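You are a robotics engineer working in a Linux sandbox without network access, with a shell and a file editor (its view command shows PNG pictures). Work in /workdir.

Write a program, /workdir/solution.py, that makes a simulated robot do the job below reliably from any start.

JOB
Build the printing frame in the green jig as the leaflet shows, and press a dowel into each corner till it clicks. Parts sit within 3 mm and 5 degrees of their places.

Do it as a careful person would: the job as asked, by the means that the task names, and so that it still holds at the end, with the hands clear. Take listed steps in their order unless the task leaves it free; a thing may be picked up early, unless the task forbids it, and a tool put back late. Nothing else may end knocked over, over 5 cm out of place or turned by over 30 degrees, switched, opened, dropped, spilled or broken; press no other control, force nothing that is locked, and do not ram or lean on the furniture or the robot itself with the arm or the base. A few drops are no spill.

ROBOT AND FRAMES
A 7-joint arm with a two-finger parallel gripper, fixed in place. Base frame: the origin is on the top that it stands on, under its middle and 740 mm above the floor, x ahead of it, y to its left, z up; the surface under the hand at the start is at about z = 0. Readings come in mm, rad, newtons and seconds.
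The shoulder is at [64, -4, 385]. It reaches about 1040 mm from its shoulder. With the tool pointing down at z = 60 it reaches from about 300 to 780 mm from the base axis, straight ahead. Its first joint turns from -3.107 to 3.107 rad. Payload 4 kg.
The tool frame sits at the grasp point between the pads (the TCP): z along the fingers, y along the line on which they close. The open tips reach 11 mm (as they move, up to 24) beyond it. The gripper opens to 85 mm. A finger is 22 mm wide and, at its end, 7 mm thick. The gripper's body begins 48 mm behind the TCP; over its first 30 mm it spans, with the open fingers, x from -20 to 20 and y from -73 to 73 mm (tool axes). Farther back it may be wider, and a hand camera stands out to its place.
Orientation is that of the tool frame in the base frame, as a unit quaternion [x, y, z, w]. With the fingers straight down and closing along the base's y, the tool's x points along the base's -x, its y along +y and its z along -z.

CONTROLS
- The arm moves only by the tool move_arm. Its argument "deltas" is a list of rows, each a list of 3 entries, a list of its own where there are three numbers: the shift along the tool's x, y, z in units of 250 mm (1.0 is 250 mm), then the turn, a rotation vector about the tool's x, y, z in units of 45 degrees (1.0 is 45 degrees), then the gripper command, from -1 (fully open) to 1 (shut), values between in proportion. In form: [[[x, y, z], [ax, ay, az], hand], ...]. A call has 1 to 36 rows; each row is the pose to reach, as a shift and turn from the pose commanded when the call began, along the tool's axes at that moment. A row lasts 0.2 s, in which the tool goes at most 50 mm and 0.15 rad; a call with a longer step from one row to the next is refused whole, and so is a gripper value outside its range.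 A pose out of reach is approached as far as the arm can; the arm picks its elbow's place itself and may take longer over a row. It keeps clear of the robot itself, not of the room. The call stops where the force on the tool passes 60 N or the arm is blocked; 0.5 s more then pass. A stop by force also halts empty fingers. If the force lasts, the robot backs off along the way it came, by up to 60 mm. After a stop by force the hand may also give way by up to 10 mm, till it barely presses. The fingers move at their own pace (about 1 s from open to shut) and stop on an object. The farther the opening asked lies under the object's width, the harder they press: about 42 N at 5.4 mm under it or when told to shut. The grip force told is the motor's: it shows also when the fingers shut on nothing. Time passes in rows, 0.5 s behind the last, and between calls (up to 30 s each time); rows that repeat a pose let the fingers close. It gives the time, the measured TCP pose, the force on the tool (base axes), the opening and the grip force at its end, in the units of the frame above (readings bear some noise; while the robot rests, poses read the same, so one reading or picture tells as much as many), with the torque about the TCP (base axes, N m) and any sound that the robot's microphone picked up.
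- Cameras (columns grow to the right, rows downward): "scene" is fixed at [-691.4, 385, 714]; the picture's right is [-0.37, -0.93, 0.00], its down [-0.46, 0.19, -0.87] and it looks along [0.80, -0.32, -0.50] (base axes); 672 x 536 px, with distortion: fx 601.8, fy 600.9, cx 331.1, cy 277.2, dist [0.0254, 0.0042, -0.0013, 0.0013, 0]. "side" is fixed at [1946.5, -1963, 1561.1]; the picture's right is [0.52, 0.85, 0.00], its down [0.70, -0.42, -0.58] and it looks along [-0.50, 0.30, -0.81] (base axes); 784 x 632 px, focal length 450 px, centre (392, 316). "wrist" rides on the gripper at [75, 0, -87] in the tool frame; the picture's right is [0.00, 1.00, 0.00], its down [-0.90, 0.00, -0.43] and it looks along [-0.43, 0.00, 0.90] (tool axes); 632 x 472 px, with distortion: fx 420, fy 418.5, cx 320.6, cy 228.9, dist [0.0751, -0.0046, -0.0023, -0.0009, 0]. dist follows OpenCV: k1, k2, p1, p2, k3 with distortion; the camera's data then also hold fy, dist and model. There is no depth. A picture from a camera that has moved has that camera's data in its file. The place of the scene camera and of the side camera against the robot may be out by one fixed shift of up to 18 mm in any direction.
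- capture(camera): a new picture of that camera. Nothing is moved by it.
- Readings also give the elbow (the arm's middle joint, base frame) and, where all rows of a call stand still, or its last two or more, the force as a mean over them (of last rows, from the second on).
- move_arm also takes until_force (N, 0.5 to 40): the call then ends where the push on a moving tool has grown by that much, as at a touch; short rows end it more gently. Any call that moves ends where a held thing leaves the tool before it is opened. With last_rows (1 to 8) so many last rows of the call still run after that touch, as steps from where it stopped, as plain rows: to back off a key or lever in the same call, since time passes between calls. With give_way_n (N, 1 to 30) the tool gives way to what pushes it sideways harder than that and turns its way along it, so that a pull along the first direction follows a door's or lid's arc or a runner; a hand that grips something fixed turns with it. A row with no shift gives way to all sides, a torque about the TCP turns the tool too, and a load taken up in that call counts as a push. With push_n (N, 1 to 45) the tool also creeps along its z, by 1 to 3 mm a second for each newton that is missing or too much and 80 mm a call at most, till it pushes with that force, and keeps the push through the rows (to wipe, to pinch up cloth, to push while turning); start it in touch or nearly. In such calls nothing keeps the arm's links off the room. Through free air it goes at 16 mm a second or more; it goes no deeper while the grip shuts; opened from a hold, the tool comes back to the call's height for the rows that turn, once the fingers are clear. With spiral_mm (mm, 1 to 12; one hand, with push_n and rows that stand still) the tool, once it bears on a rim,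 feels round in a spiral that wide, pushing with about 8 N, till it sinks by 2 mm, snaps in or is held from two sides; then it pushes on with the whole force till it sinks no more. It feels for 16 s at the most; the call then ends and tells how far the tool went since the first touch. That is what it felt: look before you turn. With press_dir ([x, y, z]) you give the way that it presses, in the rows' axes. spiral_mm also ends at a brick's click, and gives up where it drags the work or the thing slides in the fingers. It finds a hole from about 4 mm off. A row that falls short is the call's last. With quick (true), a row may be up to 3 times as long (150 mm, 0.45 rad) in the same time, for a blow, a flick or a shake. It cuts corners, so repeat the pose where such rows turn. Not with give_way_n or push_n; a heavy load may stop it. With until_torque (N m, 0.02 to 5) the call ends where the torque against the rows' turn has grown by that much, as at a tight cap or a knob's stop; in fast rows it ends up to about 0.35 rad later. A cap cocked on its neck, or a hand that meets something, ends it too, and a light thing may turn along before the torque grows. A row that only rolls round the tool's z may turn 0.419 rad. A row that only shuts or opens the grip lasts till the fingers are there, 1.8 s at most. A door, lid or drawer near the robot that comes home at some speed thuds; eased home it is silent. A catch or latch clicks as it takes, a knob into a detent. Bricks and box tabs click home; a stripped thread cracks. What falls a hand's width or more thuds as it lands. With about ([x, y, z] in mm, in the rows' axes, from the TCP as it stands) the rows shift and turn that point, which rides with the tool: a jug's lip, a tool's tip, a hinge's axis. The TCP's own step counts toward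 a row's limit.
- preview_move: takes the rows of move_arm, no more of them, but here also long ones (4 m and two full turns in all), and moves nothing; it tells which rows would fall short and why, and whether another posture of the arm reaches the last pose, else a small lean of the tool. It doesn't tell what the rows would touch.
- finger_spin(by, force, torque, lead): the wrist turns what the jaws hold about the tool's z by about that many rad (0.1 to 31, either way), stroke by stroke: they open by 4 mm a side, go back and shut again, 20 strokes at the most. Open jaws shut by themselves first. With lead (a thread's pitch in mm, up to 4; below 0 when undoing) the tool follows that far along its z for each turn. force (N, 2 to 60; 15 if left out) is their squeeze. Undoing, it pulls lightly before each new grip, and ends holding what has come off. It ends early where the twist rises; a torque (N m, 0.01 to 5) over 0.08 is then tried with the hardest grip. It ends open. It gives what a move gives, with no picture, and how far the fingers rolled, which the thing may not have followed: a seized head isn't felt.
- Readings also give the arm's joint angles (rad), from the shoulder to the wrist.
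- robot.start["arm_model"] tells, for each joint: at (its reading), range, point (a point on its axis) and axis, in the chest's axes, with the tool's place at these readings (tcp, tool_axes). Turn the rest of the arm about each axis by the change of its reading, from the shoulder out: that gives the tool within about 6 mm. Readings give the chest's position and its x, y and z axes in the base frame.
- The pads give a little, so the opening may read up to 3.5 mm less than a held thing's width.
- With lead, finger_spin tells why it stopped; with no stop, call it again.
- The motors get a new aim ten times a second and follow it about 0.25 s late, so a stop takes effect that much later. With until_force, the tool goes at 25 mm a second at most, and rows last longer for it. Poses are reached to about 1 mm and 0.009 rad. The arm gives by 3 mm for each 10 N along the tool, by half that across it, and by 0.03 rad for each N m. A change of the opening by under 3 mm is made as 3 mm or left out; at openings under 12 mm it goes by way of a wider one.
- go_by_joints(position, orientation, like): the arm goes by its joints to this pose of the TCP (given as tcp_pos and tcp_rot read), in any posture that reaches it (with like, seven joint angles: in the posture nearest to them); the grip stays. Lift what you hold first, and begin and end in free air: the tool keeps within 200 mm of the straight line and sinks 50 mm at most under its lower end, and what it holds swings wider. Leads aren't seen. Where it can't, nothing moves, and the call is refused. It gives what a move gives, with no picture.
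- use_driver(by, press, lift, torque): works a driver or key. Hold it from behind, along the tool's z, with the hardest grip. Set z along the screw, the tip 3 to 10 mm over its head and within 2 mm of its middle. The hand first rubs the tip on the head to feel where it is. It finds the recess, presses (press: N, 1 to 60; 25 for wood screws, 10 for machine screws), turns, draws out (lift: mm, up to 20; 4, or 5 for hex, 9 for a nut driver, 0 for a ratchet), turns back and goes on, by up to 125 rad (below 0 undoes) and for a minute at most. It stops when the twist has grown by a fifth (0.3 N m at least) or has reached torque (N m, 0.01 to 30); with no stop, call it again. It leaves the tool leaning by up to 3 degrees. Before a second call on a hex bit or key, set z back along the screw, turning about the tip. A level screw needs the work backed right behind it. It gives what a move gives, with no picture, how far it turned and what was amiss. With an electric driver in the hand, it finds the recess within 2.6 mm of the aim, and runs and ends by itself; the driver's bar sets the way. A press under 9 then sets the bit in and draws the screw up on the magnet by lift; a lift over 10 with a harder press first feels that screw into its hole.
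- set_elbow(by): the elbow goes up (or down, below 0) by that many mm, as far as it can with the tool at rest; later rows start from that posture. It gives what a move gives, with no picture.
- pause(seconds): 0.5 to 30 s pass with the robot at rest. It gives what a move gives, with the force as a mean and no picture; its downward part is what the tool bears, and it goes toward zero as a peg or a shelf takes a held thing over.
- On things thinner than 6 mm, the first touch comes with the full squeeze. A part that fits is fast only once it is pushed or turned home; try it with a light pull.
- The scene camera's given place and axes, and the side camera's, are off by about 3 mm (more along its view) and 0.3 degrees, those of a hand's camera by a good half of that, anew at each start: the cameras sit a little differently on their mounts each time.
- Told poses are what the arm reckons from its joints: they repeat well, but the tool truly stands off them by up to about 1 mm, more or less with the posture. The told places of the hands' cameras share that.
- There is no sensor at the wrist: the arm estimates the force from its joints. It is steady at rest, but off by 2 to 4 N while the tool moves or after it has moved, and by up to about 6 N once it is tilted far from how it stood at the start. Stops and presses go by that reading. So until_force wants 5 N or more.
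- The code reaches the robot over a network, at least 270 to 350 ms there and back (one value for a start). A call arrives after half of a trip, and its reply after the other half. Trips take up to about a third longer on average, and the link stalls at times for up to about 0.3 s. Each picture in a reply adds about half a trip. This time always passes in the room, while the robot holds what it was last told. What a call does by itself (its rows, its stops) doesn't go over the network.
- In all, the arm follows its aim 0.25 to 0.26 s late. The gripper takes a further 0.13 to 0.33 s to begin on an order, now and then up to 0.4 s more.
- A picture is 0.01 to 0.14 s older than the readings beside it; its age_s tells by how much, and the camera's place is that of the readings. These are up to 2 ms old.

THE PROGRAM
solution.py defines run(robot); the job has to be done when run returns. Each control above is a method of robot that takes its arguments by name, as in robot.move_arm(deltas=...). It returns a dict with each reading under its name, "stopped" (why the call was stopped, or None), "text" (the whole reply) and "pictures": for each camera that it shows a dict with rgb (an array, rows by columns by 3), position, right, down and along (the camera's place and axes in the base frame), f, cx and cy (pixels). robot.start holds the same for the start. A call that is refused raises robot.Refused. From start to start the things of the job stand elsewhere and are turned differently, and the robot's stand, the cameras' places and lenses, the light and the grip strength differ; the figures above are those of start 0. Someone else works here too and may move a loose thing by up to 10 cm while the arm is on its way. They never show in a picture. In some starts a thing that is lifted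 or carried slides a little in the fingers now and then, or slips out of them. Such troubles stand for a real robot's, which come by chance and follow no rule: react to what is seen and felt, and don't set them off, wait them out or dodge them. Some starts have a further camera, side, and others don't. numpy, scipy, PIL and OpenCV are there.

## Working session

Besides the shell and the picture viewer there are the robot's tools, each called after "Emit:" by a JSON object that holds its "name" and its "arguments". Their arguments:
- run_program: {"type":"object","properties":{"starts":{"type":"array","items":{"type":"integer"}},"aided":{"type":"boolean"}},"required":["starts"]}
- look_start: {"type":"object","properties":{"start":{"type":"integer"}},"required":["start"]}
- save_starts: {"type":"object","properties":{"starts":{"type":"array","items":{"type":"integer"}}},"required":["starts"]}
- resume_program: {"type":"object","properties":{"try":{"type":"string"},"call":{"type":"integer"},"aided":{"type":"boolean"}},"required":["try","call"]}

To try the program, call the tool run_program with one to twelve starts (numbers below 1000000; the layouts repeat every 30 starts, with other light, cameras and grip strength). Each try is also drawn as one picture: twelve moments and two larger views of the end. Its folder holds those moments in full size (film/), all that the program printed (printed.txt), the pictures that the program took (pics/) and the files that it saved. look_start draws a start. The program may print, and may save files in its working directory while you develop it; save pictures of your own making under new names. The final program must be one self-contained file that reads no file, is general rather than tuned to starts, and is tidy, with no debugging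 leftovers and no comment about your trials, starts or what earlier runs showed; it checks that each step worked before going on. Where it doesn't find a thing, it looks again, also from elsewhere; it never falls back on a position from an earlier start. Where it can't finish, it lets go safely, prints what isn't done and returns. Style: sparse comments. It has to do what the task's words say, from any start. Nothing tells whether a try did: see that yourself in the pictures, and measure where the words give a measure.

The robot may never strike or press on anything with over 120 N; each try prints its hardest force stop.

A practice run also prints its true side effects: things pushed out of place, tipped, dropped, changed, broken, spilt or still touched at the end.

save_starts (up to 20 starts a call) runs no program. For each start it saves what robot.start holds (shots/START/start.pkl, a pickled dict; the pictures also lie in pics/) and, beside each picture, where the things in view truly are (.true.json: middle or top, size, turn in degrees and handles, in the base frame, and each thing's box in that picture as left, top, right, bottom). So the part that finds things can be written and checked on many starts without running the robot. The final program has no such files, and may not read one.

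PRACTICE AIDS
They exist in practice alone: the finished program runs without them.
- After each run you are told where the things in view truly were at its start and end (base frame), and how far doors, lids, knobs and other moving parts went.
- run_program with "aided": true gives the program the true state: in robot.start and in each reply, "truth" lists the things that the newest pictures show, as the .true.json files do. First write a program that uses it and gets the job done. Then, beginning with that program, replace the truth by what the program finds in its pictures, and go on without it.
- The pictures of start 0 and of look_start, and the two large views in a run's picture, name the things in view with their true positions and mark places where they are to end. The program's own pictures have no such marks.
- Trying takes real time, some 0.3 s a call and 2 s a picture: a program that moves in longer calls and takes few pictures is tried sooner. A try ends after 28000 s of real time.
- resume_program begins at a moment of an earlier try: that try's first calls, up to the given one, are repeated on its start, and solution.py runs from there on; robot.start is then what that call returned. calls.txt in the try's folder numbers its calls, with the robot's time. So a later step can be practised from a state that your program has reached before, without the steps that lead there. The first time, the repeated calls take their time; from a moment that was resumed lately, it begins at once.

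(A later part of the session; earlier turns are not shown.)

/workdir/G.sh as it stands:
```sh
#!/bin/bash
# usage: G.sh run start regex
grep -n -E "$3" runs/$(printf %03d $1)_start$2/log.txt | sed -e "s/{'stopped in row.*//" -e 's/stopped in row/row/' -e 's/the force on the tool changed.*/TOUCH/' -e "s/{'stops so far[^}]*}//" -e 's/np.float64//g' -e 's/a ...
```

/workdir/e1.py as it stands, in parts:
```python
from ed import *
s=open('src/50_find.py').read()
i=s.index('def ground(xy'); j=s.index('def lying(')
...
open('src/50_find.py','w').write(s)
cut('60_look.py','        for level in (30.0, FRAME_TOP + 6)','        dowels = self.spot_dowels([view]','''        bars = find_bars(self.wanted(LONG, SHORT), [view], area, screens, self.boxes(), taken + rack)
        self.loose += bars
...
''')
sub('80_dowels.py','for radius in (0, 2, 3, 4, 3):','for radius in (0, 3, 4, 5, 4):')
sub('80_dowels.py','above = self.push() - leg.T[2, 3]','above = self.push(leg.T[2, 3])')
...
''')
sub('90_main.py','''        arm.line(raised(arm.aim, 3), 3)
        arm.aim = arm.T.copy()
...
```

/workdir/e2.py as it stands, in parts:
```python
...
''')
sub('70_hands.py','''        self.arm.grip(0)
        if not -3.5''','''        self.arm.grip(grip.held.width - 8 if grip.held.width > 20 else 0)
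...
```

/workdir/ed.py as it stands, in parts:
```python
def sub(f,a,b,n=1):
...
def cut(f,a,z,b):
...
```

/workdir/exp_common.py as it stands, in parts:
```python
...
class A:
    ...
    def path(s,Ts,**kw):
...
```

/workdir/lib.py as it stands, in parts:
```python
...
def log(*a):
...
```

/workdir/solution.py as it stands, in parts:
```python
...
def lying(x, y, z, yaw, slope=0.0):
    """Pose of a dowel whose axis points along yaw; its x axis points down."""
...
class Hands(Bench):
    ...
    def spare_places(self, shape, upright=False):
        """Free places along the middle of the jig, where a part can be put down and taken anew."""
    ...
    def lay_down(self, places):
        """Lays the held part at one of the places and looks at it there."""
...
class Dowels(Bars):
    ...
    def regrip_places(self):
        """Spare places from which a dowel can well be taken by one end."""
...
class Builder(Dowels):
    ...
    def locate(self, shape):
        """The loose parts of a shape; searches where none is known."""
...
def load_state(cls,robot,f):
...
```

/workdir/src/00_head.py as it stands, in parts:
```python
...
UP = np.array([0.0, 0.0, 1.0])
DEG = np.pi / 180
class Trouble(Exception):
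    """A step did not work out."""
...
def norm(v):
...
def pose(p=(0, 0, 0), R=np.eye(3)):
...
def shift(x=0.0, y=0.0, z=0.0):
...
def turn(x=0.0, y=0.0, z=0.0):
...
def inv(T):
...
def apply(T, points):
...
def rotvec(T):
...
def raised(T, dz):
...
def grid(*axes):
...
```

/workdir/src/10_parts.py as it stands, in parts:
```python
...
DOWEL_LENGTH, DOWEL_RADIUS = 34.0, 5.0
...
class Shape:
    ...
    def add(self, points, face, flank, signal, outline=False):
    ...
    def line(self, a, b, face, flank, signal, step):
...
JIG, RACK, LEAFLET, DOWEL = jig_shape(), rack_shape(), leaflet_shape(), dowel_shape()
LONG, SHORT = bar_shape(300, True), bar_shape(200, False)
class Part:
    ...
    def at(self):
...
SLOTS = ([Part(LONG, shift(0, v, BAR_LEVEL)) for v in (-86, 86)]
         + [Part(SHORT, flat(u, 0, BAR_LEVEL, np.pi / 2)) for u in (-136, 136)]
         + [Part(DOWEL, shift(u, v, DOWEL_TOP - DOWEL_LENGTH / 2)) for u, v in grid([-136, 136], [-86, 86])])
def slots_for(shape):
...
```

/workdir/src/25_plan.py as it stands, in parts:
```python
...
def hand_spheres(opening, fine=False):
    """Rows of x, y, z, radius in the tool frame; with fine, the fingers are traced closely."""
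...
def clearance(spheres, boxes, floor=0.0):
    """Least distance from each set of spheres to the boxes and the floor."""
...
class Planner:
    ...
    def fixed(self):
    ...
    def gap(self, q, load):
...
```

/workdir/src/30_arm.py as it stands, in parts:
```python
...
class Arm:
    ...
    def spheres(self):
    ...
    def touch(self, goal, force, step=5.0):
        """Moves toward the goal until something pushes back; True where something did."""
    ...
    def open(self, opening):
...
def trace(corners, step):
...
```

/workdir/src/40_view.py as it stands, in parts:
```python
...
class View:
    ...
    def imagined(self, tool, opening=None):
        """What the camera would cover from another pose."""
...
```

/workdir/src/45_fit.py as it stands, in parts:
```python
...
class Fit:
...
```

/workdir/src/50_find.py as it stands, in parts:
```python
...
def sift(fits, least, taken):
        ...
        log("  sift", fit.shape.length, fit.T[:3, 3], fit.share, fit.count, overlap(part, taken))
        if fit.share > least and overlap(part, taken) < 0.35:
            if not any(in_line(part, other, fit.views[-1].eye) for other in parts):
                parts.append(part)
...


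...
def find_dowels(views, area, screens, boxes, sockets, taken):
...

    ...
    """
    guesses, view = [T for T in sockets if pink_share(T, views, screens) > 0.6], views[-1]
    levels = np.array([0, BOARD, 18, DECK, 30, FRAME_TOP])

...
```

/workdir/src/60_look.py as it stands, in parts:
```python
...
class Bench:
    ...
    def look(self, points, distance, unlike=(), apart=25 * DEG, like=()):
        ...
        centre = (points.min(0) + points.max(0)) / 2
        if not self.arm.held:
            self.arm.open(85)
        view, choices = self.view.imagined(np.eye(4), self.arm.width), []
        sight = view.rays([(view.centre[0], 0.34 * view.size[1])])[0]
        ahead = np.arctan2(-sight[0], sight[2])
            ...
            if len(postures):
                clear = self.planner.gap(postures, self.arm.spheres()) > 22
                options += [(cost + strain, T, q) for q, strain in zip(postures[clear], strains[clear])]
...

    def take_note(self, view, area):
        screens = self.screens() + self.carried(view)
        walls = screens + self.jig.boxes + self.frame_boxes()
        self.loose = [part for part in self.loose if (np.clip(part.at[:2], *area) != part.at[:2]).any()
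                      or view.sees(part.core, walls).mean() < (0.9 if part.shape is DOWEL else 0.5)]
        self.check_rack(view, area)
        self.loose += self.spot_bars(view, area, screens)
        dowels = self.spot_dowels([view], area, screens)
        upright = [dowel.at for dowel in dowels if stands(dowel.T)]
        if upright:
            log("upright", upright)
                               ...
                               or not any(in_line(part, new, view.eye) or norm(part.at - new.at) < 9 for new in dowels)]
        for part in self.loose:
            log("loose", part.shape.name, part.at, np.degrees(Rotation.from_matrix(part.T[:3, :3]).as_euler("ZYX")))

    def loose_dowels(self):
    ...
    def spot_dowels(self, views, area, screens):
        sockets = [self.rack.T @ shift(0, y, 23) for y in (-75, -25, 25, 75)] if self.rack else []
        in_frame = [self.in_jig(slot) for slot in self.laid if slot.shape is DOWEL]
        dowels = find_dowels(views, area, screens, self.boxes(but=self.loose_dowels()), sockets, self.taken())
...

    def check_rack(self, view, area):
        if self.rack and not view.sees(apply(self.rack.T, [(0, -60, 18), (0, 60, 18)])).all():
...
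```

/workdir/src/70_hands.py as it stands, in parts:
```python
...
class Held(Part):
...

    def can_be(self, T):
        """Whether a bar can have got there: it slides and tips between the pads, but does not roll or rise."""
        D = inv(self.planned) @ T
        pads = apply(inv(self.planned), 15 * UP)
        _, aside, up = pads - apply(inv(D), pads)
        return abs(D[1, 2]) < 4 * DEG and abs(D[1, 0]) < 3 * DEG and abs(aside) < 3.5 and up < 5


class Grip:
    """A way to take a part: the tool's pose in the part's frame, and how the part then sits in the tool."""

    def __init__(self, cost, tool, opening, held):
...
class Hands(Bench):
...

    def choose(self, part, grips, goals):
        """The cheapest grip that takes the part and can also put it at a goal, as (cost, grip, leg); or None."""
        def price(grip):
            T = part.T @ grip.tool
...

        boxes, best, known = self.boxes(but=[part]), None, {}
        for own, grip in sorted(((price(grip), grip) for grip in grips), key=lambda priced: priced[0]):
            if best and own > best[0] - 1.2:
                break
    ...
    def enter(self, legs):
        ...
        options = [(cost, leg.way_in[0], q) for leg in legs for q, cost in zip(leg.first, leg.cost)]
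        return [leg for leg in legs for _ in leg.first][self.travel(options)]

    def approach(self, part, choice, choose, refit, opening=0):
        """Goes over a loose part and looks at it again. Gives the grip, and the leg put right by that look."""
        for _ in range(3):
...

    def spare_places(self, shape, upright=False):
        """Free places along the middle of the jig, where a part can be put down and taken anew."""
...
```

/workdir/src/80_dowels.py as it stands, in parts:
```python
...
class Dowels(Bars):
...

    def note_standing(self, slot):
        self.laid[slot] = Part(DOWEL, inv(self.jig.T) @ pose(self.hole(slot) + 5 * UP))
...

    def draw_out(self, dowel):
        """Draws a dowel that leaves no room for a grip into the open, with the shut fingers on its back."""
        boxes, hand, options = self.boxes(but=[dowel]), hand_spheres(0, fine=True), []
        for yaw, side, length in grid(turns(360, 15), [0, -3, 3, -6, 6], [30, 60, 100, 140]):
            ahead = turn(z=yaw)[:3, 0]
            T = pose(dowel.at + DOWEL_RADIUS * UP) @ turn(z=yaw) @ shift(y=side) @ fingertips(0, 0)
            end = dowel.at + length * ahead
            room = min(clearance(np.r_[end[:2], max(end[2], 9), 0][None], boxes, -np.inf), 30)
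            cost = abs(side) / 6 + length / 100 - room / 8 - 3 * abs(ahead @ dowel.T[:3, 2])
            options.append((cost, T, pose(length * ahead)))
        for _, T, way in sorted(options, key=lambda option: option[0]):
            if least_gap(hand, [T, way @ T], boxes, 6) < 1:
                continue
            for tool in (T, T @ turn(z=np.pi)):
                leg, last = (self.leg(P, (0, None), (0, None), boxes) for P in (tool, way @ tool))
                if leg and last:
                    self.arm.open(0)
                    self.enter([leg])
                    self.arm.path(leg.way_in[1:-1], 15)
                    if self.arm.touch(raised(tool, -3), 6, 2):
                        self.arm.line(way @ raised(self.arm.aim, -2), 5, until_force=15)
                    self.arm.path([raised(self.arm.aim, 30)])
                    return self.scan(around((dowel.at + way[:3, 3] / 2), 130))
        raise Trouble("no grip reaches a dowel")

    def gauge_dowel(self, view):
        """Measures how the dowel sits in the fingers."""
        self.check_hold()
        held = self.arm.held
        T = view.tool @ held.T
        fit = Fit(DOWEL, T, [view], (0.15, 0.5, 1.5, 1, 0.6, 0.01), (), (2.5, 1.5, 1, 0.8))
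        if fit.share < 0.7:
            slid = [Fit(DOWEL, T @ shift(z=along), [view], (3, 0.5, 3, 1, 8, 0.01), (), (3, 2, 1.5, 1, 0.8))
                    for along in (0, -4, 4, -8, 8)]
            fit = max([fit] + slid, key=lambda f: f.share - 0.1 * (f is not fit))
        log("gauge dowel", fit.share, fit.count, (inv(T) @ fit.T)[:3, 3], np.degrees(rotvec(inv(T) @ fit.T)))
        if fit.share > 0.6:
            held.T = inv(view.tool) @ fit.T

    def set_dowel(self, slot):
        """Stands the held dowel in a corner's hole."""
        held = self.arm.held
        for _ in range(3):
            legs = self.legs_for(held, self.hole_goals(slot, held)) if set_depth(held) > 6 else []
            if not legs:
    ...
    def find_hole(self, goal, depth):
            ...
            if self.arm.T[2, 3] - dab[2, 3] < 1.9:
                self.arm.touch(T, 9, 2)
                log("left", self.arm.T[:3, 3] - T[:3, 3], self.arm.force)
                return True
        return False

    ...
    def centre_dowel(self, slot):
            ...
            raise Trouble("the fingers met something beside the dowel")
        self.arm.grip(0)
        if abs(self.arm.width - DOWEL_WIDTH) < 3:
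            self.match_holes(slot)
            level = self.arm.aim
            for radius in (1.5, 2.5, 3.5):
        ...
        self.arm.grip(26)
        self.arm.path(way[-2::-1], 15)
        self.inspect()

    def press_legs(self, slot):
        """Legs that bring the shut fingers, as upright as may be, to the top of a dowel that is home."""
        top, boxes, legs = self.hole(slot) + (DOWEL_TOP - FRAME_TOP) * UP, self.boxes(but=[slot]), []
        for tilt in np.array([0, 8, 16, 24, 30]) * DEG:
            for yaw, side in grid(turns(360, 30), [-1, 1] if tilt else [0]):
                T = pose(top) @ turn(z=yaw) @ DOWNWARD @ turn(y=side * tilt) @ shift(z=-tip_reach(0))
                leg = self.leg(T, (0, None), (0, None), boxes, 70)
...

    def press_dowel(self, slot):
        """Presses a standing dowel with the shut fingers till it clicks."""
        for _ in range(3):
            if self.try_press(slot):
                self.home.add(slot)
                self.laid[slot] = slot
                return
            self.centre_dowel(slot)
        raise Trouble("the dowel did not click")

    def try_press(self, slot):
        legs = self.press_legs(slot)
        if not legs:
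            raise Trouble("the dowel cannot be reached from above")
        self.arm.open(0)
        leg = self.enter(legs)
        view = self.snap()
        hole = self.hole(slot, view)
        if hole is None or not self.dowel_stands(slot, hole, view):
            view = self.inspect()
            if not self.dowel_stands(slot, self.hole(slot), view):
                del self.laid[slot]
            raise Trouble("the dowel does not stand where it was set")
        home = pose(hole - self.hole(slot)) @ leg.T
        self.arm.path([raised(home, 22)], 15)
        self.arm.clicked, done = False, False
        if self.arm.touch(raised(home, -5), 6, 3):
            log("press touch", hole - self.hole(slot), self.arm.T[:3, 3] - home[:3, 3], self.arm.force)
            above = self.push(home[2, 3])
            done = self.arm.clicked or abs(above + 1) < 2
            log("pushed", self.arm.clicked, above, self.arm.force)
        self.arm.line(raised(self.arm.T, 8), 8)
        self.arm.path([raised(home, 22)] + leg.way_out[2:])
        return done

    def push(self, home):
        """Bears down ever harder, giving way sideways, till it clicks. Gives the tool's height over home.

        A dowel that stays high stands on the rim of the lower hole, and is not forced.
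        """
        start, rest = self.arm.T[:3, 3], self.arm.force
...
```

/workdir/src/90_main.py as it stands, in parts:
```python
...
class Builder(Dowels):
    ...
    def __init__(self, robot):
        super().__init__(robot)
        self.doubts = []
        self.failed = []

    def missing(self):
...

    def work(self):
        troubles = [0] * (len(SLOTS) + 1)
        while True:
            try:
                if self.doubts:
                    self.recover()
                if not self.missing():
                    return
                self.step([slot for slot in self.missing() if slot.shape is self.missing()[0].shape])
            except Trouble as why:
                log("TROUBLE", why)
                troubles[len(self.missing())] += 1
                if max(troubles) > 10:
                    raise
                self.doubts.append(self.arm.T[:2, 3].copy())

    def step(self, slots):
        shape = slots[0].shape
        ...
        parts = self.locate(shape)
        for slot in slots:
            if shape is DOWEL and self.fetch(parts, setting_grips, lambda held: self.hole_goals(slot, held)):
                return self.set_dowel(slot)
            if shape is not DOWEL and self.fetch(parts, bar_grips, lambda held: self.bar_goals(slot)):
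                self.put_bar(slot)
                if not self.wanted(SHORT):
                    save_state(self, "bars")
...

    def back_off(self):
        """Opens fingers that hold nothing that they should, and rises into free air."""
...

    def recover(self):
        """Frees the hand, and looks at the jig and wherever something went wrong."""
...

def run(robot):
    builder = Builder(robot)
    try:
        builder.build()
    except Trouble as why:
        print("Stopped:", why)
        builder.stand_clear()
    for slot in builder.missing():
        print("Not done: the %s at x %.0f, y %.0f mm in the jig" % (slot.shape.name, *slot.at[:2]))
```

View /workdir/v/a.png

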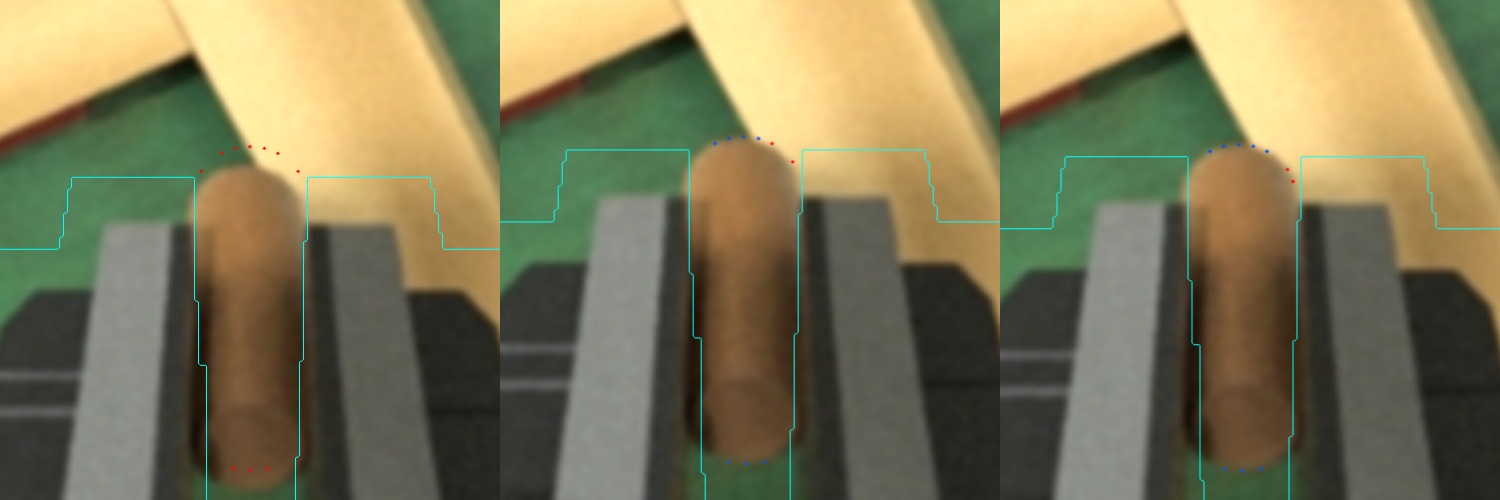

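```bash
cd /workdir; grep -H -B3 -A0 '^pushed True -[3-9]' runs/02[4-6]*/log.txt | cut -c1-170; cat > e4.py <<'EOF'
from ed import *
# look: open only where there is room
sub('60_look.py','''        if not self.arm.held:
            self.arm.open(85)
        view, choices = self.view.imagined(np.eye(4), self.arm.width), []
''','''        opening = self.arm.width if self.arm.held else 85
        hand = np.r_[hand_spheres(opening), self.arm.spheres()]
        view, choices = self.view.imagined(np.eye(4), opening), []
''')
sub('60_look.py','''self.planner.gap(postures, self.arm.spheres()) > 22''','''self.planner.gap(postures, hand) > 22''')
sub('60_look.py','''        self.travel(options)
        return self.snap()
''','''        self.travel(options)
        self.arm.open(opening)
        return self.snap()
''')
sub('60_look.py','''        for part in self.loose:
            log("loose", part.shape.name, part.at, np.degrees(Rotation.from_matrix(part.T[:3, :3]).as_euler("ZYX")))
''','''        log(*["\\nloose %s %s %s" % (p.shape.name, p.at, np.degrees(Rotation.from_matrix(p.T[:3, :3]).as_euler("ZYX"))) for p in self.loose])
''')
# draw_out
cut('80_dowels.py','    def draw_out','    def gauge_dowel','''    def draw_out(self, dowel):
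        """Draws a dowel that leaves no room for a grip into the open, with the shut fingers on its back."""
        boxes, hand, options = self.boxes(but=[dowel]), hand_spheres(0, fine=True), []
        for yaw, side, length in grid(turns(360, 15), [0, -3, 3, -6, 6], [30, 60, 100, 140]):
            ahead = turn(z=yaw)[:3, 0]
            T = pose(dowel.at + DOWEL_RADIUS * UP) @ turn(z=yaw) @ shift(y=side) @ fingertips(0, 0)
            x, y, z = dowel.at + length * ahead
            room = min(clearance(np.array([(x, y, max(z, 9), 0)]), boxes, -np.inf),
                       clearance(np.array([(x, y, 60, 50)]), self.planner.fixed(), -np.inf), 30)
            cost = abs(side) / 6 + length / 100 - room / 8 - 3 * abs(ahead @ dowel.T[:3, 2]) + self.tried(T)
            options.append((cost, T, pose(length * ahead)))
        for _, T, way in sorted(options, key=lambda option: option[0]):
            if least_gap(hand, [T, way @ T], boxes + self.planner.fixed(), 6) < 1:
                continue
            for tool in (T, T @ turn(z=np.pi)):
                leg, last = (self.leg(P, (0, None), (0, None), boxes) for P in (tool, way @ tool))
                if leg and last:
                    self.failed_grips.append(T)
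                    self.arm.open(0)
                    self.enter([leg])
                    self.arm.path(leg.way_in[1:-1], 15)
                    if self.arm.touch(raised(tool, -3), 6, 2):
                        self.arm.line(raised(self.arm.aim, -2), 2)
                    drawn = self.arm.line(way @ self.arm.aim, 5, until_force=15)
                    self.arm.path([raised(self.arm.aim, 10)] + last.way_out[2:] * drawn, 15)
                    self.back_off()
                    return self.scan(around(dowel.at + way[:3, 3] / 2, 130))
        raise Trouble("no grip reaches a dowel")

''')
cut('70_hands.py','''        def price(grip):''','''        boxes, best, known''','''''')
sub('70_hands.py','''        for own, grip in sorted(((price(grip), grip) for grip in grips), key=lambda priced: priced[0]):
''','''        prices = [grip.cost + self.tried(part.T @ grip.tool) for grip in grips]
        for own, grip in sorted(zip(prices, grips), key=lambda priced: priced[0]):
''')
sub('70_hands.py','''    def choose(self, part, grips, goals):''','''    def tried(self, T):
        """The price of a tool pose like those that have failed."""
        return 1.5 * sum(norm(T[:3, 3] - F[:3, 3]) < 20 and np.trace(T[:3, :3] @ F[:3, :3].T) > 2.8
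                         for F in self.failed_grips)

    def choose(self, part, grips, goals):''')
s=open('/workdir/src/90_main.py').read(); i=s.index('    def back_off'); j=s.index('    def recover'); back=s[i:j]
cut('90_main.py','    def back_off','    def recover','')
sub('70_hands.py','    def spare_places',back+'    def spare_places')
# gauge
cut('80_dowels.py','    def gauge_dowel','    def set_dowel','''    def gauge_dowel(self, view):
        """Measures how the dowel sits in the fingers, which hide all of it but its ends."""
        def fit(along, ahead, lengthwise, pitch):
            fit = Fit(DOWEL, T @ shift(z=along), [view], (ahead, 0.4, lengthwise, 0.7, pitch, 0.01), (), (3, 2, 1.5, 1, 0.8))
            fit.share = fit.count / max(len(fit.matches[0].expected), 9) * held.can_be(inv(view.tool) @ fit.T)
            return fit

        self.check_hold()
        held = self.arm.held
        T = view.tool @ held.T
        best = first = fit(0, 1, 1, 0.6) if stands(held.source) else fit(0, 0.15, 1.5, 0.6)
        if first.share < 0.7:
            slid = [fit(along, 3, 3, 8) for along in (0, -4, 4, -8, 8)]
            best = max([first] + slid, key=lambda f: f.share - 0.15 * (f is not first))
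        log("gauge dowel", best.share, best.count, (inv(T) @ best.T)[:3, 3], np.degrees(rotvec(inv(T) @ best.T)), first.share)
        if best.share > 0.6:
            held.T = inv(view.tool) @ best.T

''')
cut('70_hands.py','    def can_be','class Grip','''    def can_be(self, T):
        """Whether the part can have got there: it slides and tips between the pads, and a bar does not rise."""
        D = T @ inv(self.planned)
        _, aside, along = apply(D, 15 * UP) - 15 * UP
        if self.shape is DOWEL:
            return abs(aside) < 1.3 and abs(T[1, 2]) < 3 * DEG
        rise = (apply(inv(self.planned), 15 * UP) - apply(inv(T), 15 * UP))[2]
        return abs(aside) < 3.5 and np.hypot(D[0, 1], D[2, 1]) < 4 * DEG and rise < 5


'''.replace('_, aside, along = apply(D, 15 * UP) - 15 * UP','aside = apply(D, 15 * UP)[1]'))
# hole
sub('80_dowels.py','''                self.arm.touch(T, 9, 2)
                log("left", self.arm.T[:3, 3] - T[:3, 3], self.arm.force)
                return True
''','''                self.arm.line(T, 1.5, dwell=1)
                log("left", self.arm.T[:3, 3] - T[:3, 3], self.arm.force)
                return self.arm.T[2, 3] - T[2, 3] < 2.5
''')
sub('80_dowels.py','''        self.arm.grip(0)
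        if abs(self.arm.width - DOWEL_WIDTH) < 3:
            self.match_holes(slot)''','''        self.arm.grip(0)
        there = abs(self.arm.width - DOWEL_WIDTH) < 3
        if there:
            self.match_holes(slot)''')
sub('80_dowels.py','''        self.arm.path(way[-2::-1], 15)
        self.inspect()
''','''        self.arm.path(way[-2::-1], 15)
        if not there:
            self.miss_dowel(slot)
        self.inspect()

    def miss_dowel(self, slot):
        del self.laid[slot]
        raise Trouble("the dowel does not stand in its hole")
''')
cut('80_dowels.py','    def press_dowel','    def push','''    def press_dowel(self, slot):
        """Presses a standing dowel with the shut fingers till it clicks."""
        for _ in range(3):
            above = self.try_press(slot)
            if self.arm.clicked:
                self.home.add(slot)
                self.laid[slot] = slot
                return
            if above < -1.5:
                self.miss_dowel(slot)
            self.centre_dowel(slot)
        raise Trouble("the dowel did not click")

    def try_press(self, slot):
        """Gives the height by which the dowel still stands too high."""
        legs = self.press_legs(slot)
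        if not legs:
            raise Trouble("the dowel cannot be reached from above")
        self.arm.open(0)
        leg = self.enter(legs)
        view = self.snap()
        hole = self.hole(slot, view)
        if hole is None or not self.dowel_stands(slot, hole, view):
            view = self.inspect()
            if not self.dowel_stands(slot, self.hole(slot), view):
                self.miss_dowel(slot)
            raise Trouble("the corner is not where it was")
        home, above = pose(hole - self.hole(slot)) @ leg.T, -5
        self.arm.path([raised(home, 22)], 15)
        if self.arm.touch(raised(home, -5), 6, 3):
            above = self.arm.T[2, 3] - home[2, 3]
            log("press touch", hole - self.hole(slot), self.arm.T[:3, 3] - home[:3, 3], self.arm.force)
            if above > -1.5:
                above = self.push(home[2, 3])
            log("pushed", self.arm.clicked, above, self.arm.force)
        self.arm.line(raised(self.arm.T, 8), 8)
        self.arm.path([raised(home, 22)] + leg.way_out[2:])
        return above

''')
sub('80_dowels.py','''        """Stands the held dowel in a corner's hole."""
        held = self.arm.held
''','''        """Stands the held dowel in a corner's hole."""
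        held, self.arm.clicked = self.arm.held, False
''')
cut('90_main.py','    def work(self)','    def step','''    def work(self):
        """Goes on till all is done, or one part has taken too many attempts."""
        attempts = [0] * (len(SLOTS) + 1)
        while max(attempts) < 18 and (self.missing() or self.doubts):
            attempts[len(self.missing())] += 1
            try:
                if self.doubts:
                    self.recover()
                if self.missing():
                    self.step([slot for slot in self.missing() if slot.shape is self.missing()[0].shape])
            except Trouble as why:
                log("TROUBLE", why)
                print("Looking again:", why)
                self.doubts.append(self.arm.T[:2, 3].copy())

''')
sub('90_main.py','''        for slot in slots:
            if shape is DOWEL and self.fetch(parts, setting_grips, lambda held: self.hole_goals(slot, held)):
                return self.set_dowel(slot)
            if shape is not DOWEL and self.fetch(parts, bar_grips, lambda held: self.bar_goals(slot)):
                self.put_bar(slot)
''','''        for slot in sorted(slots, key=self.served.count):
            if shape is DOWEL and self.fetch(parts, setting_grips, lambda held: self.hole_goals(slot, held)):
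                self.served.append(slot)
                return self.set_dowel(slot)
            if shape is not DOWEL and self.fetch(parts, bar_grips, lambda held: self.bar_goals(slot)):
                self.served.append(slot)
                self.put_bar(slot)
''')
sub('90_main.py','''        self.doubts = []
        self.failed = []
''','''        self.doubts, self.failed, self.served = [], [], []
''')
cut('90_main.py','def run(robot)',None,'''def run(robot):
    builder = Builder(robot)
    try:
        builder.build()
    except Trouble as why:
        print("Stopped:", why)
    if builder.missing():
        builder.stand_clear()
    for slot in builder.missing():
        print("Not done: the %s at x %.0f, y %.0f mm in the jig" % (slot.shape.name, *slot.at[:2]))
''')
EOF
python3 e4.py; cat >> t19.py <<'EOF'
class B(Builder):
    def __init__(s): pass
    def check_hold(s): pass
b=B(); b.arm=types.SimpleNamespace(held=held); held.source=np.eye(4); b.gauge_dowel(v)
EOF
python3 t19.py
```

```text
runs/026_start60/log.txt-   . 640.50 [190.8  69.9  79.2] [-0.44 -0.25 -0.86] F [ 8.   7.3 46.4] w 0.00  
runs/026_start60/log.txt-   . 642.10 [190.7  70.1  78.7] [-0.45 -0.26 -0.86] F [ 8.8  7.6 51.7] w 0.00  
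runs/026_start60/log.txt-   . 643.70 [195.   71.9  72.9] [-0.44 -0.25 -0.86] F [13.6  9.3 43.2] w 0.00  {'heard': 'snap'}
runs/026_start60/log.txt:pushed True -5.56 [13.6  9.3 43.2]
[-0.05 -1.4  -1.46] [ 0.09  0.06 -0.06]
0.0 0 10 [-0. -0.  0.] [-0.  0.  0.]
0.35 7 9 [-0.1 -0.   2.5] [0.28 1.24 0.  ]
0.4 8 10 [-0.12  0.28  2.59] [0.53 1.4  0.  ]
gauge dowel 0.89 8 [-1.65  0.19  0.39] [ 0.45  0.43 -0.  ] 0.89
```

```bash
cd /workdir; cat > e5.py <<'EOF'
from ed import *
sub('80_dowels.py','''            above = self.try_press(slot)
            if self.arm.clicked:
                self.home.add(slot)
                self.laid[slot] = slot
                return
            if above < -1.5:
''','''            felt = self.try_press(slot)
            if self.arm.clicked:
                self.home.add(slot)
                self.laid[slot], self.arm.clicked = slot, False
                return
            if not felt:
''')
sub('80_dowels.py','''"""Gives the height by which the dowel still stands too high."""''','''"""False where the fingers feel nothing as high as a standing dowel."""''')
cut('80_dowels.py','''        home, above = pose(hole - self.hole(slot)) @ leg.T, -5''','''    def push''','''        home = pose(hole - self.hole(slot)) @ leg.T
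        self.arm.path([raised(home, 22)], 15)
        felt = self.arm.touch(raised(home, -5), 6, 3) and self.arm.T[2, 3] > home[2, 3] - 1
        log("press touch", felt, hole - self.hole(slot), self.arm.T[:3, 3] - home[:3, 3], self.arm.force)
        if felt:
            self.push(home[2, 3])
        self.arm.line(raised(self.arm.T, 8), 8)
        self.arm.path([raised(home, 22)] + leg.way_out[2:])
        return felt

''')
sub('80_dowels.py','''till it clicks. Gives the tool's height over home.
''','''till it clicks; home is the tool's height then.
''')
sub('80_dowels.py','''                break
        return above''','''                break
        log("pushed", self.arm.clicked, above, self.arm.force)''')
sub('80_dowels.py','''    def note_standing(self, slot):''','''    def take_note(self, view, area):
        """A loose dowel that stands in a corner's hole counts as set."""
        super().take_note(view, area)
        for slot in self.open_corners():
            for dowel in self.loose_dowels():
                if stands(dowel.T) and norm((dowel.at - self.hole(slot))[:2]) < 4:
                    self.loose.remove(dowel)
                    self.note_standing(slot)

    def note_standing(self, slot):''')
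sub('60_look.py','''        in_frame = [''','''        sockets += [raised(self.in_jig(slot).T, 8.5) for slot in self.open_corners()]
        in_frame = [''')
sub('60_look.py','''    def check_rack''','''    def open_corners(self):
        return [] if self.wanted(LONG, SHORT) else [slot for slot in slots_for(DOWEL) if slot not in self.laid]

    def check_rack''')
sub('50_find.py','''if pink_share(T, views, screens) > 0.6]''','''if pink_share(T, views, screens + boxes) > 0.6]''')
sub('50_find.py','''overlap(part, taken) < 0.35:
            if not any(in_line''','''overlap(part, taken) < (0.5 if part.shape is DOWEL else 0.35):
            if not any(in_line''')
EOF
python3 e5.py; python3 build.py final /tmp/final.py; python3 build.py dev; wc /tmp/final.py
for s in 63 65; do n=$(grep -n -m1 TROUBLE runs/026_start$s/log.txt | cut -d: -f1); W=130 ./G.sh 26 $s '.' | sed -n "$((n-9)),$((n))p"; ./G.sh 26 $s '^loose short' | awk -F: -v n=$n '$1>n' | head -5; done
```

```text
  2385  13951 110343 /tmp/final.py
395: . 169.20 [362. 228.7 251.5] [0.02 0.01 -1.] F [-0.8 0. 0.7] w 46.50 
396: . 171.90 [515.1 293.1 185.6] [-0.01 -0.09 -1.] F [-0.9 0.2 0.8] w 46.50 
397: . 174.70 [624.3 311.4 119.8] [-0.02 -0.21 -0.98] F [-0.6 0.4 1.1] w 46.50 
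398:VIEW 25 [624.4 311.28 120.26] axis [-0.02 -0.21 -0.98] w 46.50
399:hover fit 1.00 1.00 [621.82 279.07 18.06] [0.17 0.3 0.36] [-0.21 0.87 -0.06]
400: . 176.80 [625.4 312. 73.2] [-0.03 -0.21 -0.98] F [-1.2 1. 1.5] w 46.50 
401: . 178.30 [624.8 311.7 57.] [-0.03 -0.21 -0.98] F [-0.7 1.2 1.3] w 46.50 
402: . 180.00 [625.3 311.9 52.6] [-0.04 -0.21 -0.98] F [-1.2 0. 1.9] w 46.50 row 4: TOUCH
403: . 181.60 [625.2 312. 52.6] [-0.04 -0.21 -0.98] F [-1.3 0.1 1.6] w 46.50 row 3: TOUCH
404:TROUBLE the fingers met something beside the short bar
440:loose short bar [621.82 279.07 18.06] [86.17 0.18 1.18]
441:loose short bar [669.85 173.25 17.68] [93.56 0.42 0.47]
442:loose short bar [537.63 317.51 38.13] [87.79 -2.81 7.96]
541:loose short bar [669.96 173.66 18.46] [93.7 -0.05 -0.02]
542:loose short bar [607.94 305.73 18.19] [86.03 0.06 -0.01]
409:choose [713.81 -300.3 18.71] ((0.8), (0.0), 28.0, (46.0), ([-28. , 0. , 20.84]), ([0.01, -0.01, -1.]), 1)
410: . 197.00 [692.9 -318.1 119.7] [0.01 -0.01 -1.] F [0.1 -1.2 0.8] w 46.40 
411:VIEW 26 [692.56 -318.19 119.06] axis [0.01 -0.01 -1.] w 46.40
412:hover fit 1.00 1.00 [713.57 -300.03 18.59] [-0.23 0.28 -0.12] [0.85 0.66 0.01]
413: . 199.10 [693.5 -318.7 71.3] [-0. 0.01 -1.] F [0.6 -0.5 1.8] w 46.40 
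414: . 200.80 [692.9 -319.4 55.9] [-0. 0.01 -1.] F [0.1 1.3 1.3] w 46.40 
415: . 202.80 [696.8 -322.2 51.] [0.01 -0.01 -1.] F [-0.2 0.2 2.9] w 46.40 row 4: TOUCH
416: . 204.30 [700.5 -326.5 48.2] [0.02 -0.02 -1.] F [2.3 -1.4 12.] w 48.00 
417: . 207.90 [698.9 -324.7 45.3] [0.01 -0.01 -1.] F [0. 1.3 4.1] w 22.00 row 1: the held thing left the tool; the commanded pose 
418:TROUBLE the fingers did not close on the short bar
500:loose short bar [754.5 -348.27 18.11] [42.42 0.09 -0.06]
561:loose short bar [753.87 -347.09 18.12] [42.41 -0.11 -0.33]
562:loose short bar [741.84 -304.67 18.21] [46.81 0.05 -0.29]
```

Emit:
{"name": "run_program", "arguments": {"starts": [89,76,54,53]}}

```text
start 89: the program ran to its end; ended at 724 s after 361 calls; force stops 0; side effects: none; picture: runs/028_start89/film.png
truly, at the start (base frame, mm): frame jig middle [369.0, 250.0, 16.0], turned -86.0 degrees; long frame bar middle [-12.0, 347.0, 18.0], turned 74.0 degrees; short frame bar middle [626.0, 285.0, 18.0], turned 90.0 degrees; long frame bar middle [52.0, 329.0, 18.0], turned 74.0 degrees; short frame bar middle [688.0, 285.0, 18.0], turned 90.0 degrees; beech dowel middle [519.0, 239.0, 5.0], turned 152.0 degrees; beech dowel middle [547.0, 177.0, 11.0], turned 35.0 degrees; beech dowel middle [528.0, 407.0, 5.0], turned 133.0 degrees; beech dowel middle [560.0, 360.0, 23.0], turned 90.0 degrees; dowel board middle [625.0, 285.0, 9.0], turned 0.0 degrees; frame leaflet middle [437.0, 568.0, 133.0], turned -3.0 degrees; long bar board middle [20.0, 338.0, 3.0], turned -16.0 degrees
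truly, at the end (base frame, mm): frame jig middle [369.0, 250.0, 16.0], turned -86.0 degrees; long frame bar middle [283.0, 244.0, 33.0], turned 94.0 degrees; short frame bar middle [378.0, 114.0, 33.0], turned 4.0 degrees; long frame bar middle [455.0, 256.0, 33.0], turned -86.0 degrees; short frame bar middle [360.0, 385.0, 33.0], turned -176.0 degrees; beech dowel middle [274.0, 379.0, 40.0], turned -115.0 degrees; beech dowel middle [292.0, 108.0, 41.0], turned 34.0 degrees; beech dowel middle [446.0, 391.0, 41.0], turned 176.0 degrees; beech dowel middle [464.0, 120.0, 41.0], turned 67.0 degrees; dowel board middle [625.0, 285.0, 9.0], turned 0.0 degrees; frame leaflet middle [437.0, 568.0, 133.0], turned -3.0 degrees
troubles [] 0 real 844 s

start 76: the program ran to its end; ended at 751 s after 349 calls; force stops 1, the hardest at 60 N; side effects: none; picture: runs/028_start76/film.png
truly, at the start (base frame, mm): frame jig middle [325.0, 290.0, 16.0], turned 0.0 degrees; long frame bar middle [9.0, 352.0, 18.0], turned 84.0 degrees; short frame bar middle [632.0, 334.0, 18.0], turned 94.0 degrees; long frame bar middle [75.0, 345.0, 18.0], turned 84.0 degrees; short frame bar middle [710.0, 298.0, 18.0], turned 97.0 degrees; beech dowel middle [515.0, 323.0, 5.0], turned -137.0 degrees; beech dowel middle [565.0, 435.0, 5.0], turned 67.0 degrees; frame leaflet middle [382.0, 548.0, 133.0], turned -2.0 degrees; long bar board middle [42.0, 348.0, 3.0], turned -6.0 degrees
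truly, at the end (base frame, mm): frame jig middle [325.0, 290.0, 16.0], turned 0.0 degrees; long frame bar middle [326.0, 377.0, 33.0], turned 0.0 degrees; short frame bar middle [190.0, 291.0, 33.0], turned 90.0 degrees; long frame bar middle [326.0, 205.0, 33.0], turned 0.0 degrees; short frame bar middle [462.0, 291.0, 33.0], turned 90.0 degrees; beech dowel middle [462.0, 376.0, 41.0], turned -121.0 degrees; beech dowel middle [190.0, 205.0, 41.0], turned -30.0 degrees; beech dowel middle [190.0, 377.0, 41.0], turned -160.0 degrees; beech dowel middle [462.0, 205.0, 41.0], turned 27.0 degrees; frame leaflet middle [382.0, 548.0, 133.0], turned -2.0 degrees; long bar board middle [42.0, 348.0, 3.0], turned -6.0 degrees; dowel board middle [648.0, 291.0, 9.0], turned 7.0 degrees
Looking again: the dowel is not where it was
troubles ['the dowel is not where it was'] 1 real 843 s

start 54: the program ran to its end; ended at 776 s after 374 calls; force stops 0; side effects: none; picture: runs/028_start54/film.png
truly, at the start (base frame, mm): frame jig middle [506.0, -95.0, 16.0], turned -45.0 degrees; long frame bar middle [304.0, 165.0, 18.0], turned 37.0 degrees; short frame bar middle [707.0, -318.0, 18.0], turned 42.0 degrees; long frame bar middle [344.0, 113.0, 18.0], turned 37.0 degrees; short frame bar middle [748.0, -364.0, 18.0], turned 42.0 degrees; beech dowel middle [681.0, -296.0, 11.0], turned -28.0 degrees; beech dowel middle [614.0, -259.0, 5.0], turned 134.0 degrees; beech dowel middle [751.0, -200.0, 11.0], turned -164.0 degrees; frame leaflet middle [724.0, 47.0, 133.0], turned -48.0 degrees; dowel board middle [706.0, -318.0, 9.0], turned -48.0 degrees; long bar board middle [324.0, 139.0, 3.0], turned -53.0 degrees
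truly, at the end (base frame, mm): frame jig middle [506.0, -95.0, 16.0], turned -45.0 degrees; long frame bar middle [444.0, -156.0, 33.0], turned -45.0 degrees; short frame bar middle [601.0, -192.0, 33.0], turned 44.0 degrees; long frame bar middle [567.0, -35.0, 33.0], turned 135.0 degrees; short frame bar middle [409.0, 0.0, 33.0], turned -135.0 degrees; beech dowel middle [471.0, 61.0, 41.0], turned 126.0 degrees; beech dowel middle [348.0, -60.0, 41.0], turned -91.0 degrees; beech dowel middle [663.0, -131.0, 41.0], turned 37.0 degrees; beech dowel middle [540.0, -252.0, 41.0], turned -121.0 degrees; frame leaflet middle [724.0, 47.0, 133.0], turned -48.0 degrees; dowel board middle [705.0, -317.0, 9.0], turned -48.0 degrees; long bar board middle [324.0, 139.0, 3.0], turned -53.0 degrees
troubles [] 0 real 937 s

start 53: the program ran to its end; ended at 810 s after 378 calls; force stops 0; side effects: none; picture: runs/028_start53/film.png
truly, at the start (base frame, mm): frame jig middle [25.0, 435.0, 16.0], turned 45.0 degrees; long frame bar middle [-309.0, 273.0, 18.0], turned 158.0 degrees; short frame bar middle [259.0, 637.0, 18.0], turned 130.0 degrees; long frame bar middle [-174.0, 287.0, 18.0], turned 139.0 degrees; short frame bar middle [316.0, 697.0, 18.0], turned -36.0 degrees; beech dowel middle [200.0, 544.0, 5.0], turned -153.0 degrees; beech dowel middle [273.0, 566.0, 11.0], turned 94.0 degrees; beech dowel middle [181.0, 668.0, 11.0], turned 28.0 degrees; beech dowel middle [237.0, 606.0, 11.0], turned -9.0 degrees; frame leaflet middle [-97.0, 745.0, 133.0], turned 45.0 degrees; dowel board middle [258.0, 636.0, 9.0], turned 40.0 degrees; long bar board middle [-196.0, 263.0, 3.0], turned 49.0 degrees
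truly, at the end (base frame, mm): frame jig middle [25.0, 435.0, 16.0], turned 45.0 degrees; long frame bar middle [-36.0, 496.0, 33.0], turned 45.0 degrees; short frame bar middle [-72.0, 338.0, 33.0], turned -45.0 degrees; long frame bar middle [85.0, 374.0, 33.0], turned 45.0 degrees; short frame bar middle [121.0, 531.0, 33.0], turned -45.0 degrees; beech dowel middle [-133.0, 399.0, 41.0], turned 122.0 degrees; beech dowel middle [-11.0, 278.0, 41.0], turned 59.0 degrees; beech dowel middle [182.0, 470.0, 41.0], turned 126.0 degrees; beech dowel middle [60.0, 592.0, 41.0], turned -60.0 degrees; long bar board middle [-196.0, 263.0, 3.0], turned 49.0 degrees; frame leaflet middle [-97.0, 745.0, 133.0], turned 45.0 degrees; dowel board middle [257.0, 637.0, 9.0], turned 40.0 degrees
truly, parts that move: brown mailer left front ear turns from 90 (shut) to 0 (open) degrees: -0 at the start, -0 to -0 on the way, -0 at the end; brown mailer front wall turns from 90 (shut) to 0 (open) degrees: 0 at the start, 0 to 0 on the way, 0 at the end; brown mailer right front ear turns from 90 (shut) to 0 (open) degrees: -0 at the start, -0 to -0 on the way, -0 at the end
troubles [] 0 real 910 s
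```

```bash
cd /workdir; for f in runs/*/log.txt; do grep -H -B3 'TROUBLE.*bar slipped' $f | sed -e 's/  */ /g' -e "s/{.*//" | cut -c6-130; done; echo; grep -h -B1 'TROUBLE.*dowel slipped' runs/02*/log.txt | grep -v -E '^--|TROUBLE' | sed -e 's/  */ /g' | cut -c1-60
```

```text
018_start1/log.txt- . 82.70 [371.4 312.3 38. ] [ 0. -0. -1.] F [ 0.7 -0.3 -1.5] w 46.30 
018_start1/log.txt- . 84.60 [371.4 312.6 38.6] [ 0. -0. -1.] F [ 0. 0. -1.8] w 28.10 
018_start1/log.txt- . 86.30 [371. 312.9 96.8] [ 0. 0. -1.] F [-0.1 0.6 -2.4] w 0.00 stopped in row 6: the held thing left the
018_start1/log.txt:TROUBLE the long bar slipped out of the fingers

018_start1/log.txt- . 210.80 [ 712.2 -224.6 38.7] [-0. 0.01 -1. ] F [-0.9 0.1 -0.3] w 46.00 
018_start1/log.txt- . 212.60 [ 712.2 -224.6 38.9] [-0. 0.01 -1. ] F [-0.8 0.3 -0.2] w 28.10 
018_start1/log.txt- . 214.30 [ 712. -225.3 83.4] [-0.01 0. -1. ] F [ 0.2 0.9 -2.4] w 0.00 stopped in row 5: the held thing le
018_start1/log.txt:TROUBLE the short bar slipped out of the fingers
021_start20/log.txt- . 92.70 [103.2 407. 38.8] [-0. -0. -1.] F [0.8 0.3 1.4] w 46.40 
021_start20/log.txt- . 94.50 [103.3 407.4 39.2] [-0. 0. -1.] F [0.7 0. 1.5] w 27.90 
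021_start20/log.txt- . 96.90 [102.8 467.2 81.9] [-0. -0. -1.] F [1.6 0.8 0. ] w 0.00 stopped in row 8: the held thing left th
021_start20/log.txt:TROUBLE the long bar slipped out of the fingers
021_start4/log.txt- . 935.40 [380.4 295.9 55.1] [ 0. -0. -1.] F [ 0.5 -0.2 1.8] w 46.40 
021_start4/log.txt- . 937.30 [380.5 296.1 55.5] [ 0.01 -0. -1. ] F [1.2 0.5 1.7] w 28.10 
021_start4/log.txt- . 939.50 [379.4 295.9 131.5] [ 0.01 -0. -1. ] F [-0.4 0.6 -0.4] w 0.00 stopped in row 8: the held thing l
021_start4/log.txt:TROUBLE the long bar slipped out of the fingers
024_start43/log.txt- . 241.00 [712. 257.3 41.6] [-0.09 0.2 -0.98] F [1.8 1.1 0.7] w 46.00 
024_start43/log.txt- . 242.60 [712. 257.5 41.8] [-0.09 0.2 -0.98] F [1.5 1.1 0.9] w 27.90 
024_start43/log.txt- . 244.40 [719. 256.6 92. ] [-0.09 0.2 -0.98] F [ 1.3 -0.4 0.5] w 0.00 stopped in row 5: the held thing l
024_start43/log.txt:TROUBLE the short bar slipped out of the fingers

 . 1114.00 [550.5 253.2 106.7] [ 0.22 0.26 -0.94] F [-0.3 0.
 . 436.10 [ 454.7 -115.9 101.5] [ 0.33 0.16 -0.93] F [-0.5 1
 . 395.60 [339.7 169.4 135.6] [ 0.33 -0.6 -0.73] F [-3.1 -2.
 . 292.60 [426.1 117.6 136.8] [-0.64 -0.27 -0.72] F [ 1.7 0.
 . 359.10 [509.5 86.5 91.7] [-0.68 0.17 -0.71] F [ 0. 0.8 -0
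 . 556.10 [256.8 219.6 106. ] [ 0.02 -0.71 -0.71] F [ 2. 2.4
 . 465.30 [419.8 -89.5 112.8] [ 0.35 0.62 -0.71] F [-3.3 -2.
```

```bash
cd /workdir; grep STATE runs/028_start76/log.txt; ./G.sh 28 76 '^loose dowel' | sed -n 1,16p; cp solution.py sol_028.py; cat >> solution.py <<'EOF'

def run(robot):
    global LOGF
    LOGF=open('log.txt','w')
    b=load_state(Builder,robot,'/workdir/runs/028_start76/state_bars.pkl')
    def attempt(name,f):
        log('#####',name)
        try: f(); print(name,'ok')
        except Trouble as why: print(name,'trouble:',why); b.doubts.append(b.arm.T[:2,3].copy())
        print('   loose',[p.at.round() for p in b.loose],'laid',len(b.laid),'home',len(b.home),'held',bool(b.arm.held))
    def take(slot):
        for _ in range(4):
            try:
                if b.doubts: b.recover()
                if b.fetch(b.locate(DOWEL),setting_grips,lambda h:b.hole_goals(slot,h)): return
                b.fetch(b.locate(DOWEL),shifting_grips,lambda h:b.spare_places(DOWEL)); b.lay_down(b.regrip_places())
            except Trouble as why: print('take:',why)
    attempt('scan',lambda:b.scan(around((580,330),170)))
    attempt('draw',lambda:b.draw_out(max(b.loose_dowels(),key=lambda p:p.at[1])))
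    S=slots_for(DOWEL)
    take(S[0]); attempt('stand_clear',b.stand_clear)
    take(S[0]); attempt('set',lambda:b.set_dowel(S[0])); del b.laid[S[0]]
    b.doubts.append(b.jig.at[:2]); attempt('recover adopts',b.recover)
    attempt('press',lambda:b.step(b.missing()))
    take(S[2])
    over=[lying(*(b.hole(S[2])+5*UP),y) for y in turns(360,30)]
    attempt('lay over hole',lambda:b.lay_down(over))
    b.loose=[p for p in b.loose if p.at[2]<40]; b.note_standing(S[2])
    attempt('press lying',lambda:b.step(b.missing()))
    b.work(); print('missing',len(b.missing()))
EOF
```

```text
STATE bars call 138
419:loose dowel [539.46 267.9 5.] [-75.49 89.99 -178.97] 
420:loose dowel [674.76 211.46 11.] [-136.57 90. 179.25] 
421:loose dowel [514.57 323.57 5.] [-46.07 89.96 -179.77] 
626:loose dowel [567.21 436.36 5.] [-23.26 90. -179.97] 
627:loose dowel [516.39 324.26 5.] [-46.95 89.96 179.74] 
628:loose dowel [676.94 212.66 11.] [-136.56 89.99 179.81] 
629:loose dowel [541.09 268.89 5.] [-76.31 89.98 -179.63]
790:loose dowel [515.99 324.68 5.] [134.62 89.99 0.47] 
791:loose dowel [567.21 436.36 5.] [-23.26 90. -179.97]
806:loose dowel [565.79 435.55 5.] [-23.87 89.98 179.26] 
807:loose dowel [515.12 323.43 5.] [-46.66 89.99 179.99]
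854:loose dowel [327.01 290.27 26.] [-158.88 90. -179.95] 
855:loose dowel [515.12 323.43 5.] [-46.66 89.99 179.99]
949:loose dowel [324.81 290.24 26.] [-0.22 90. -0.01]
```

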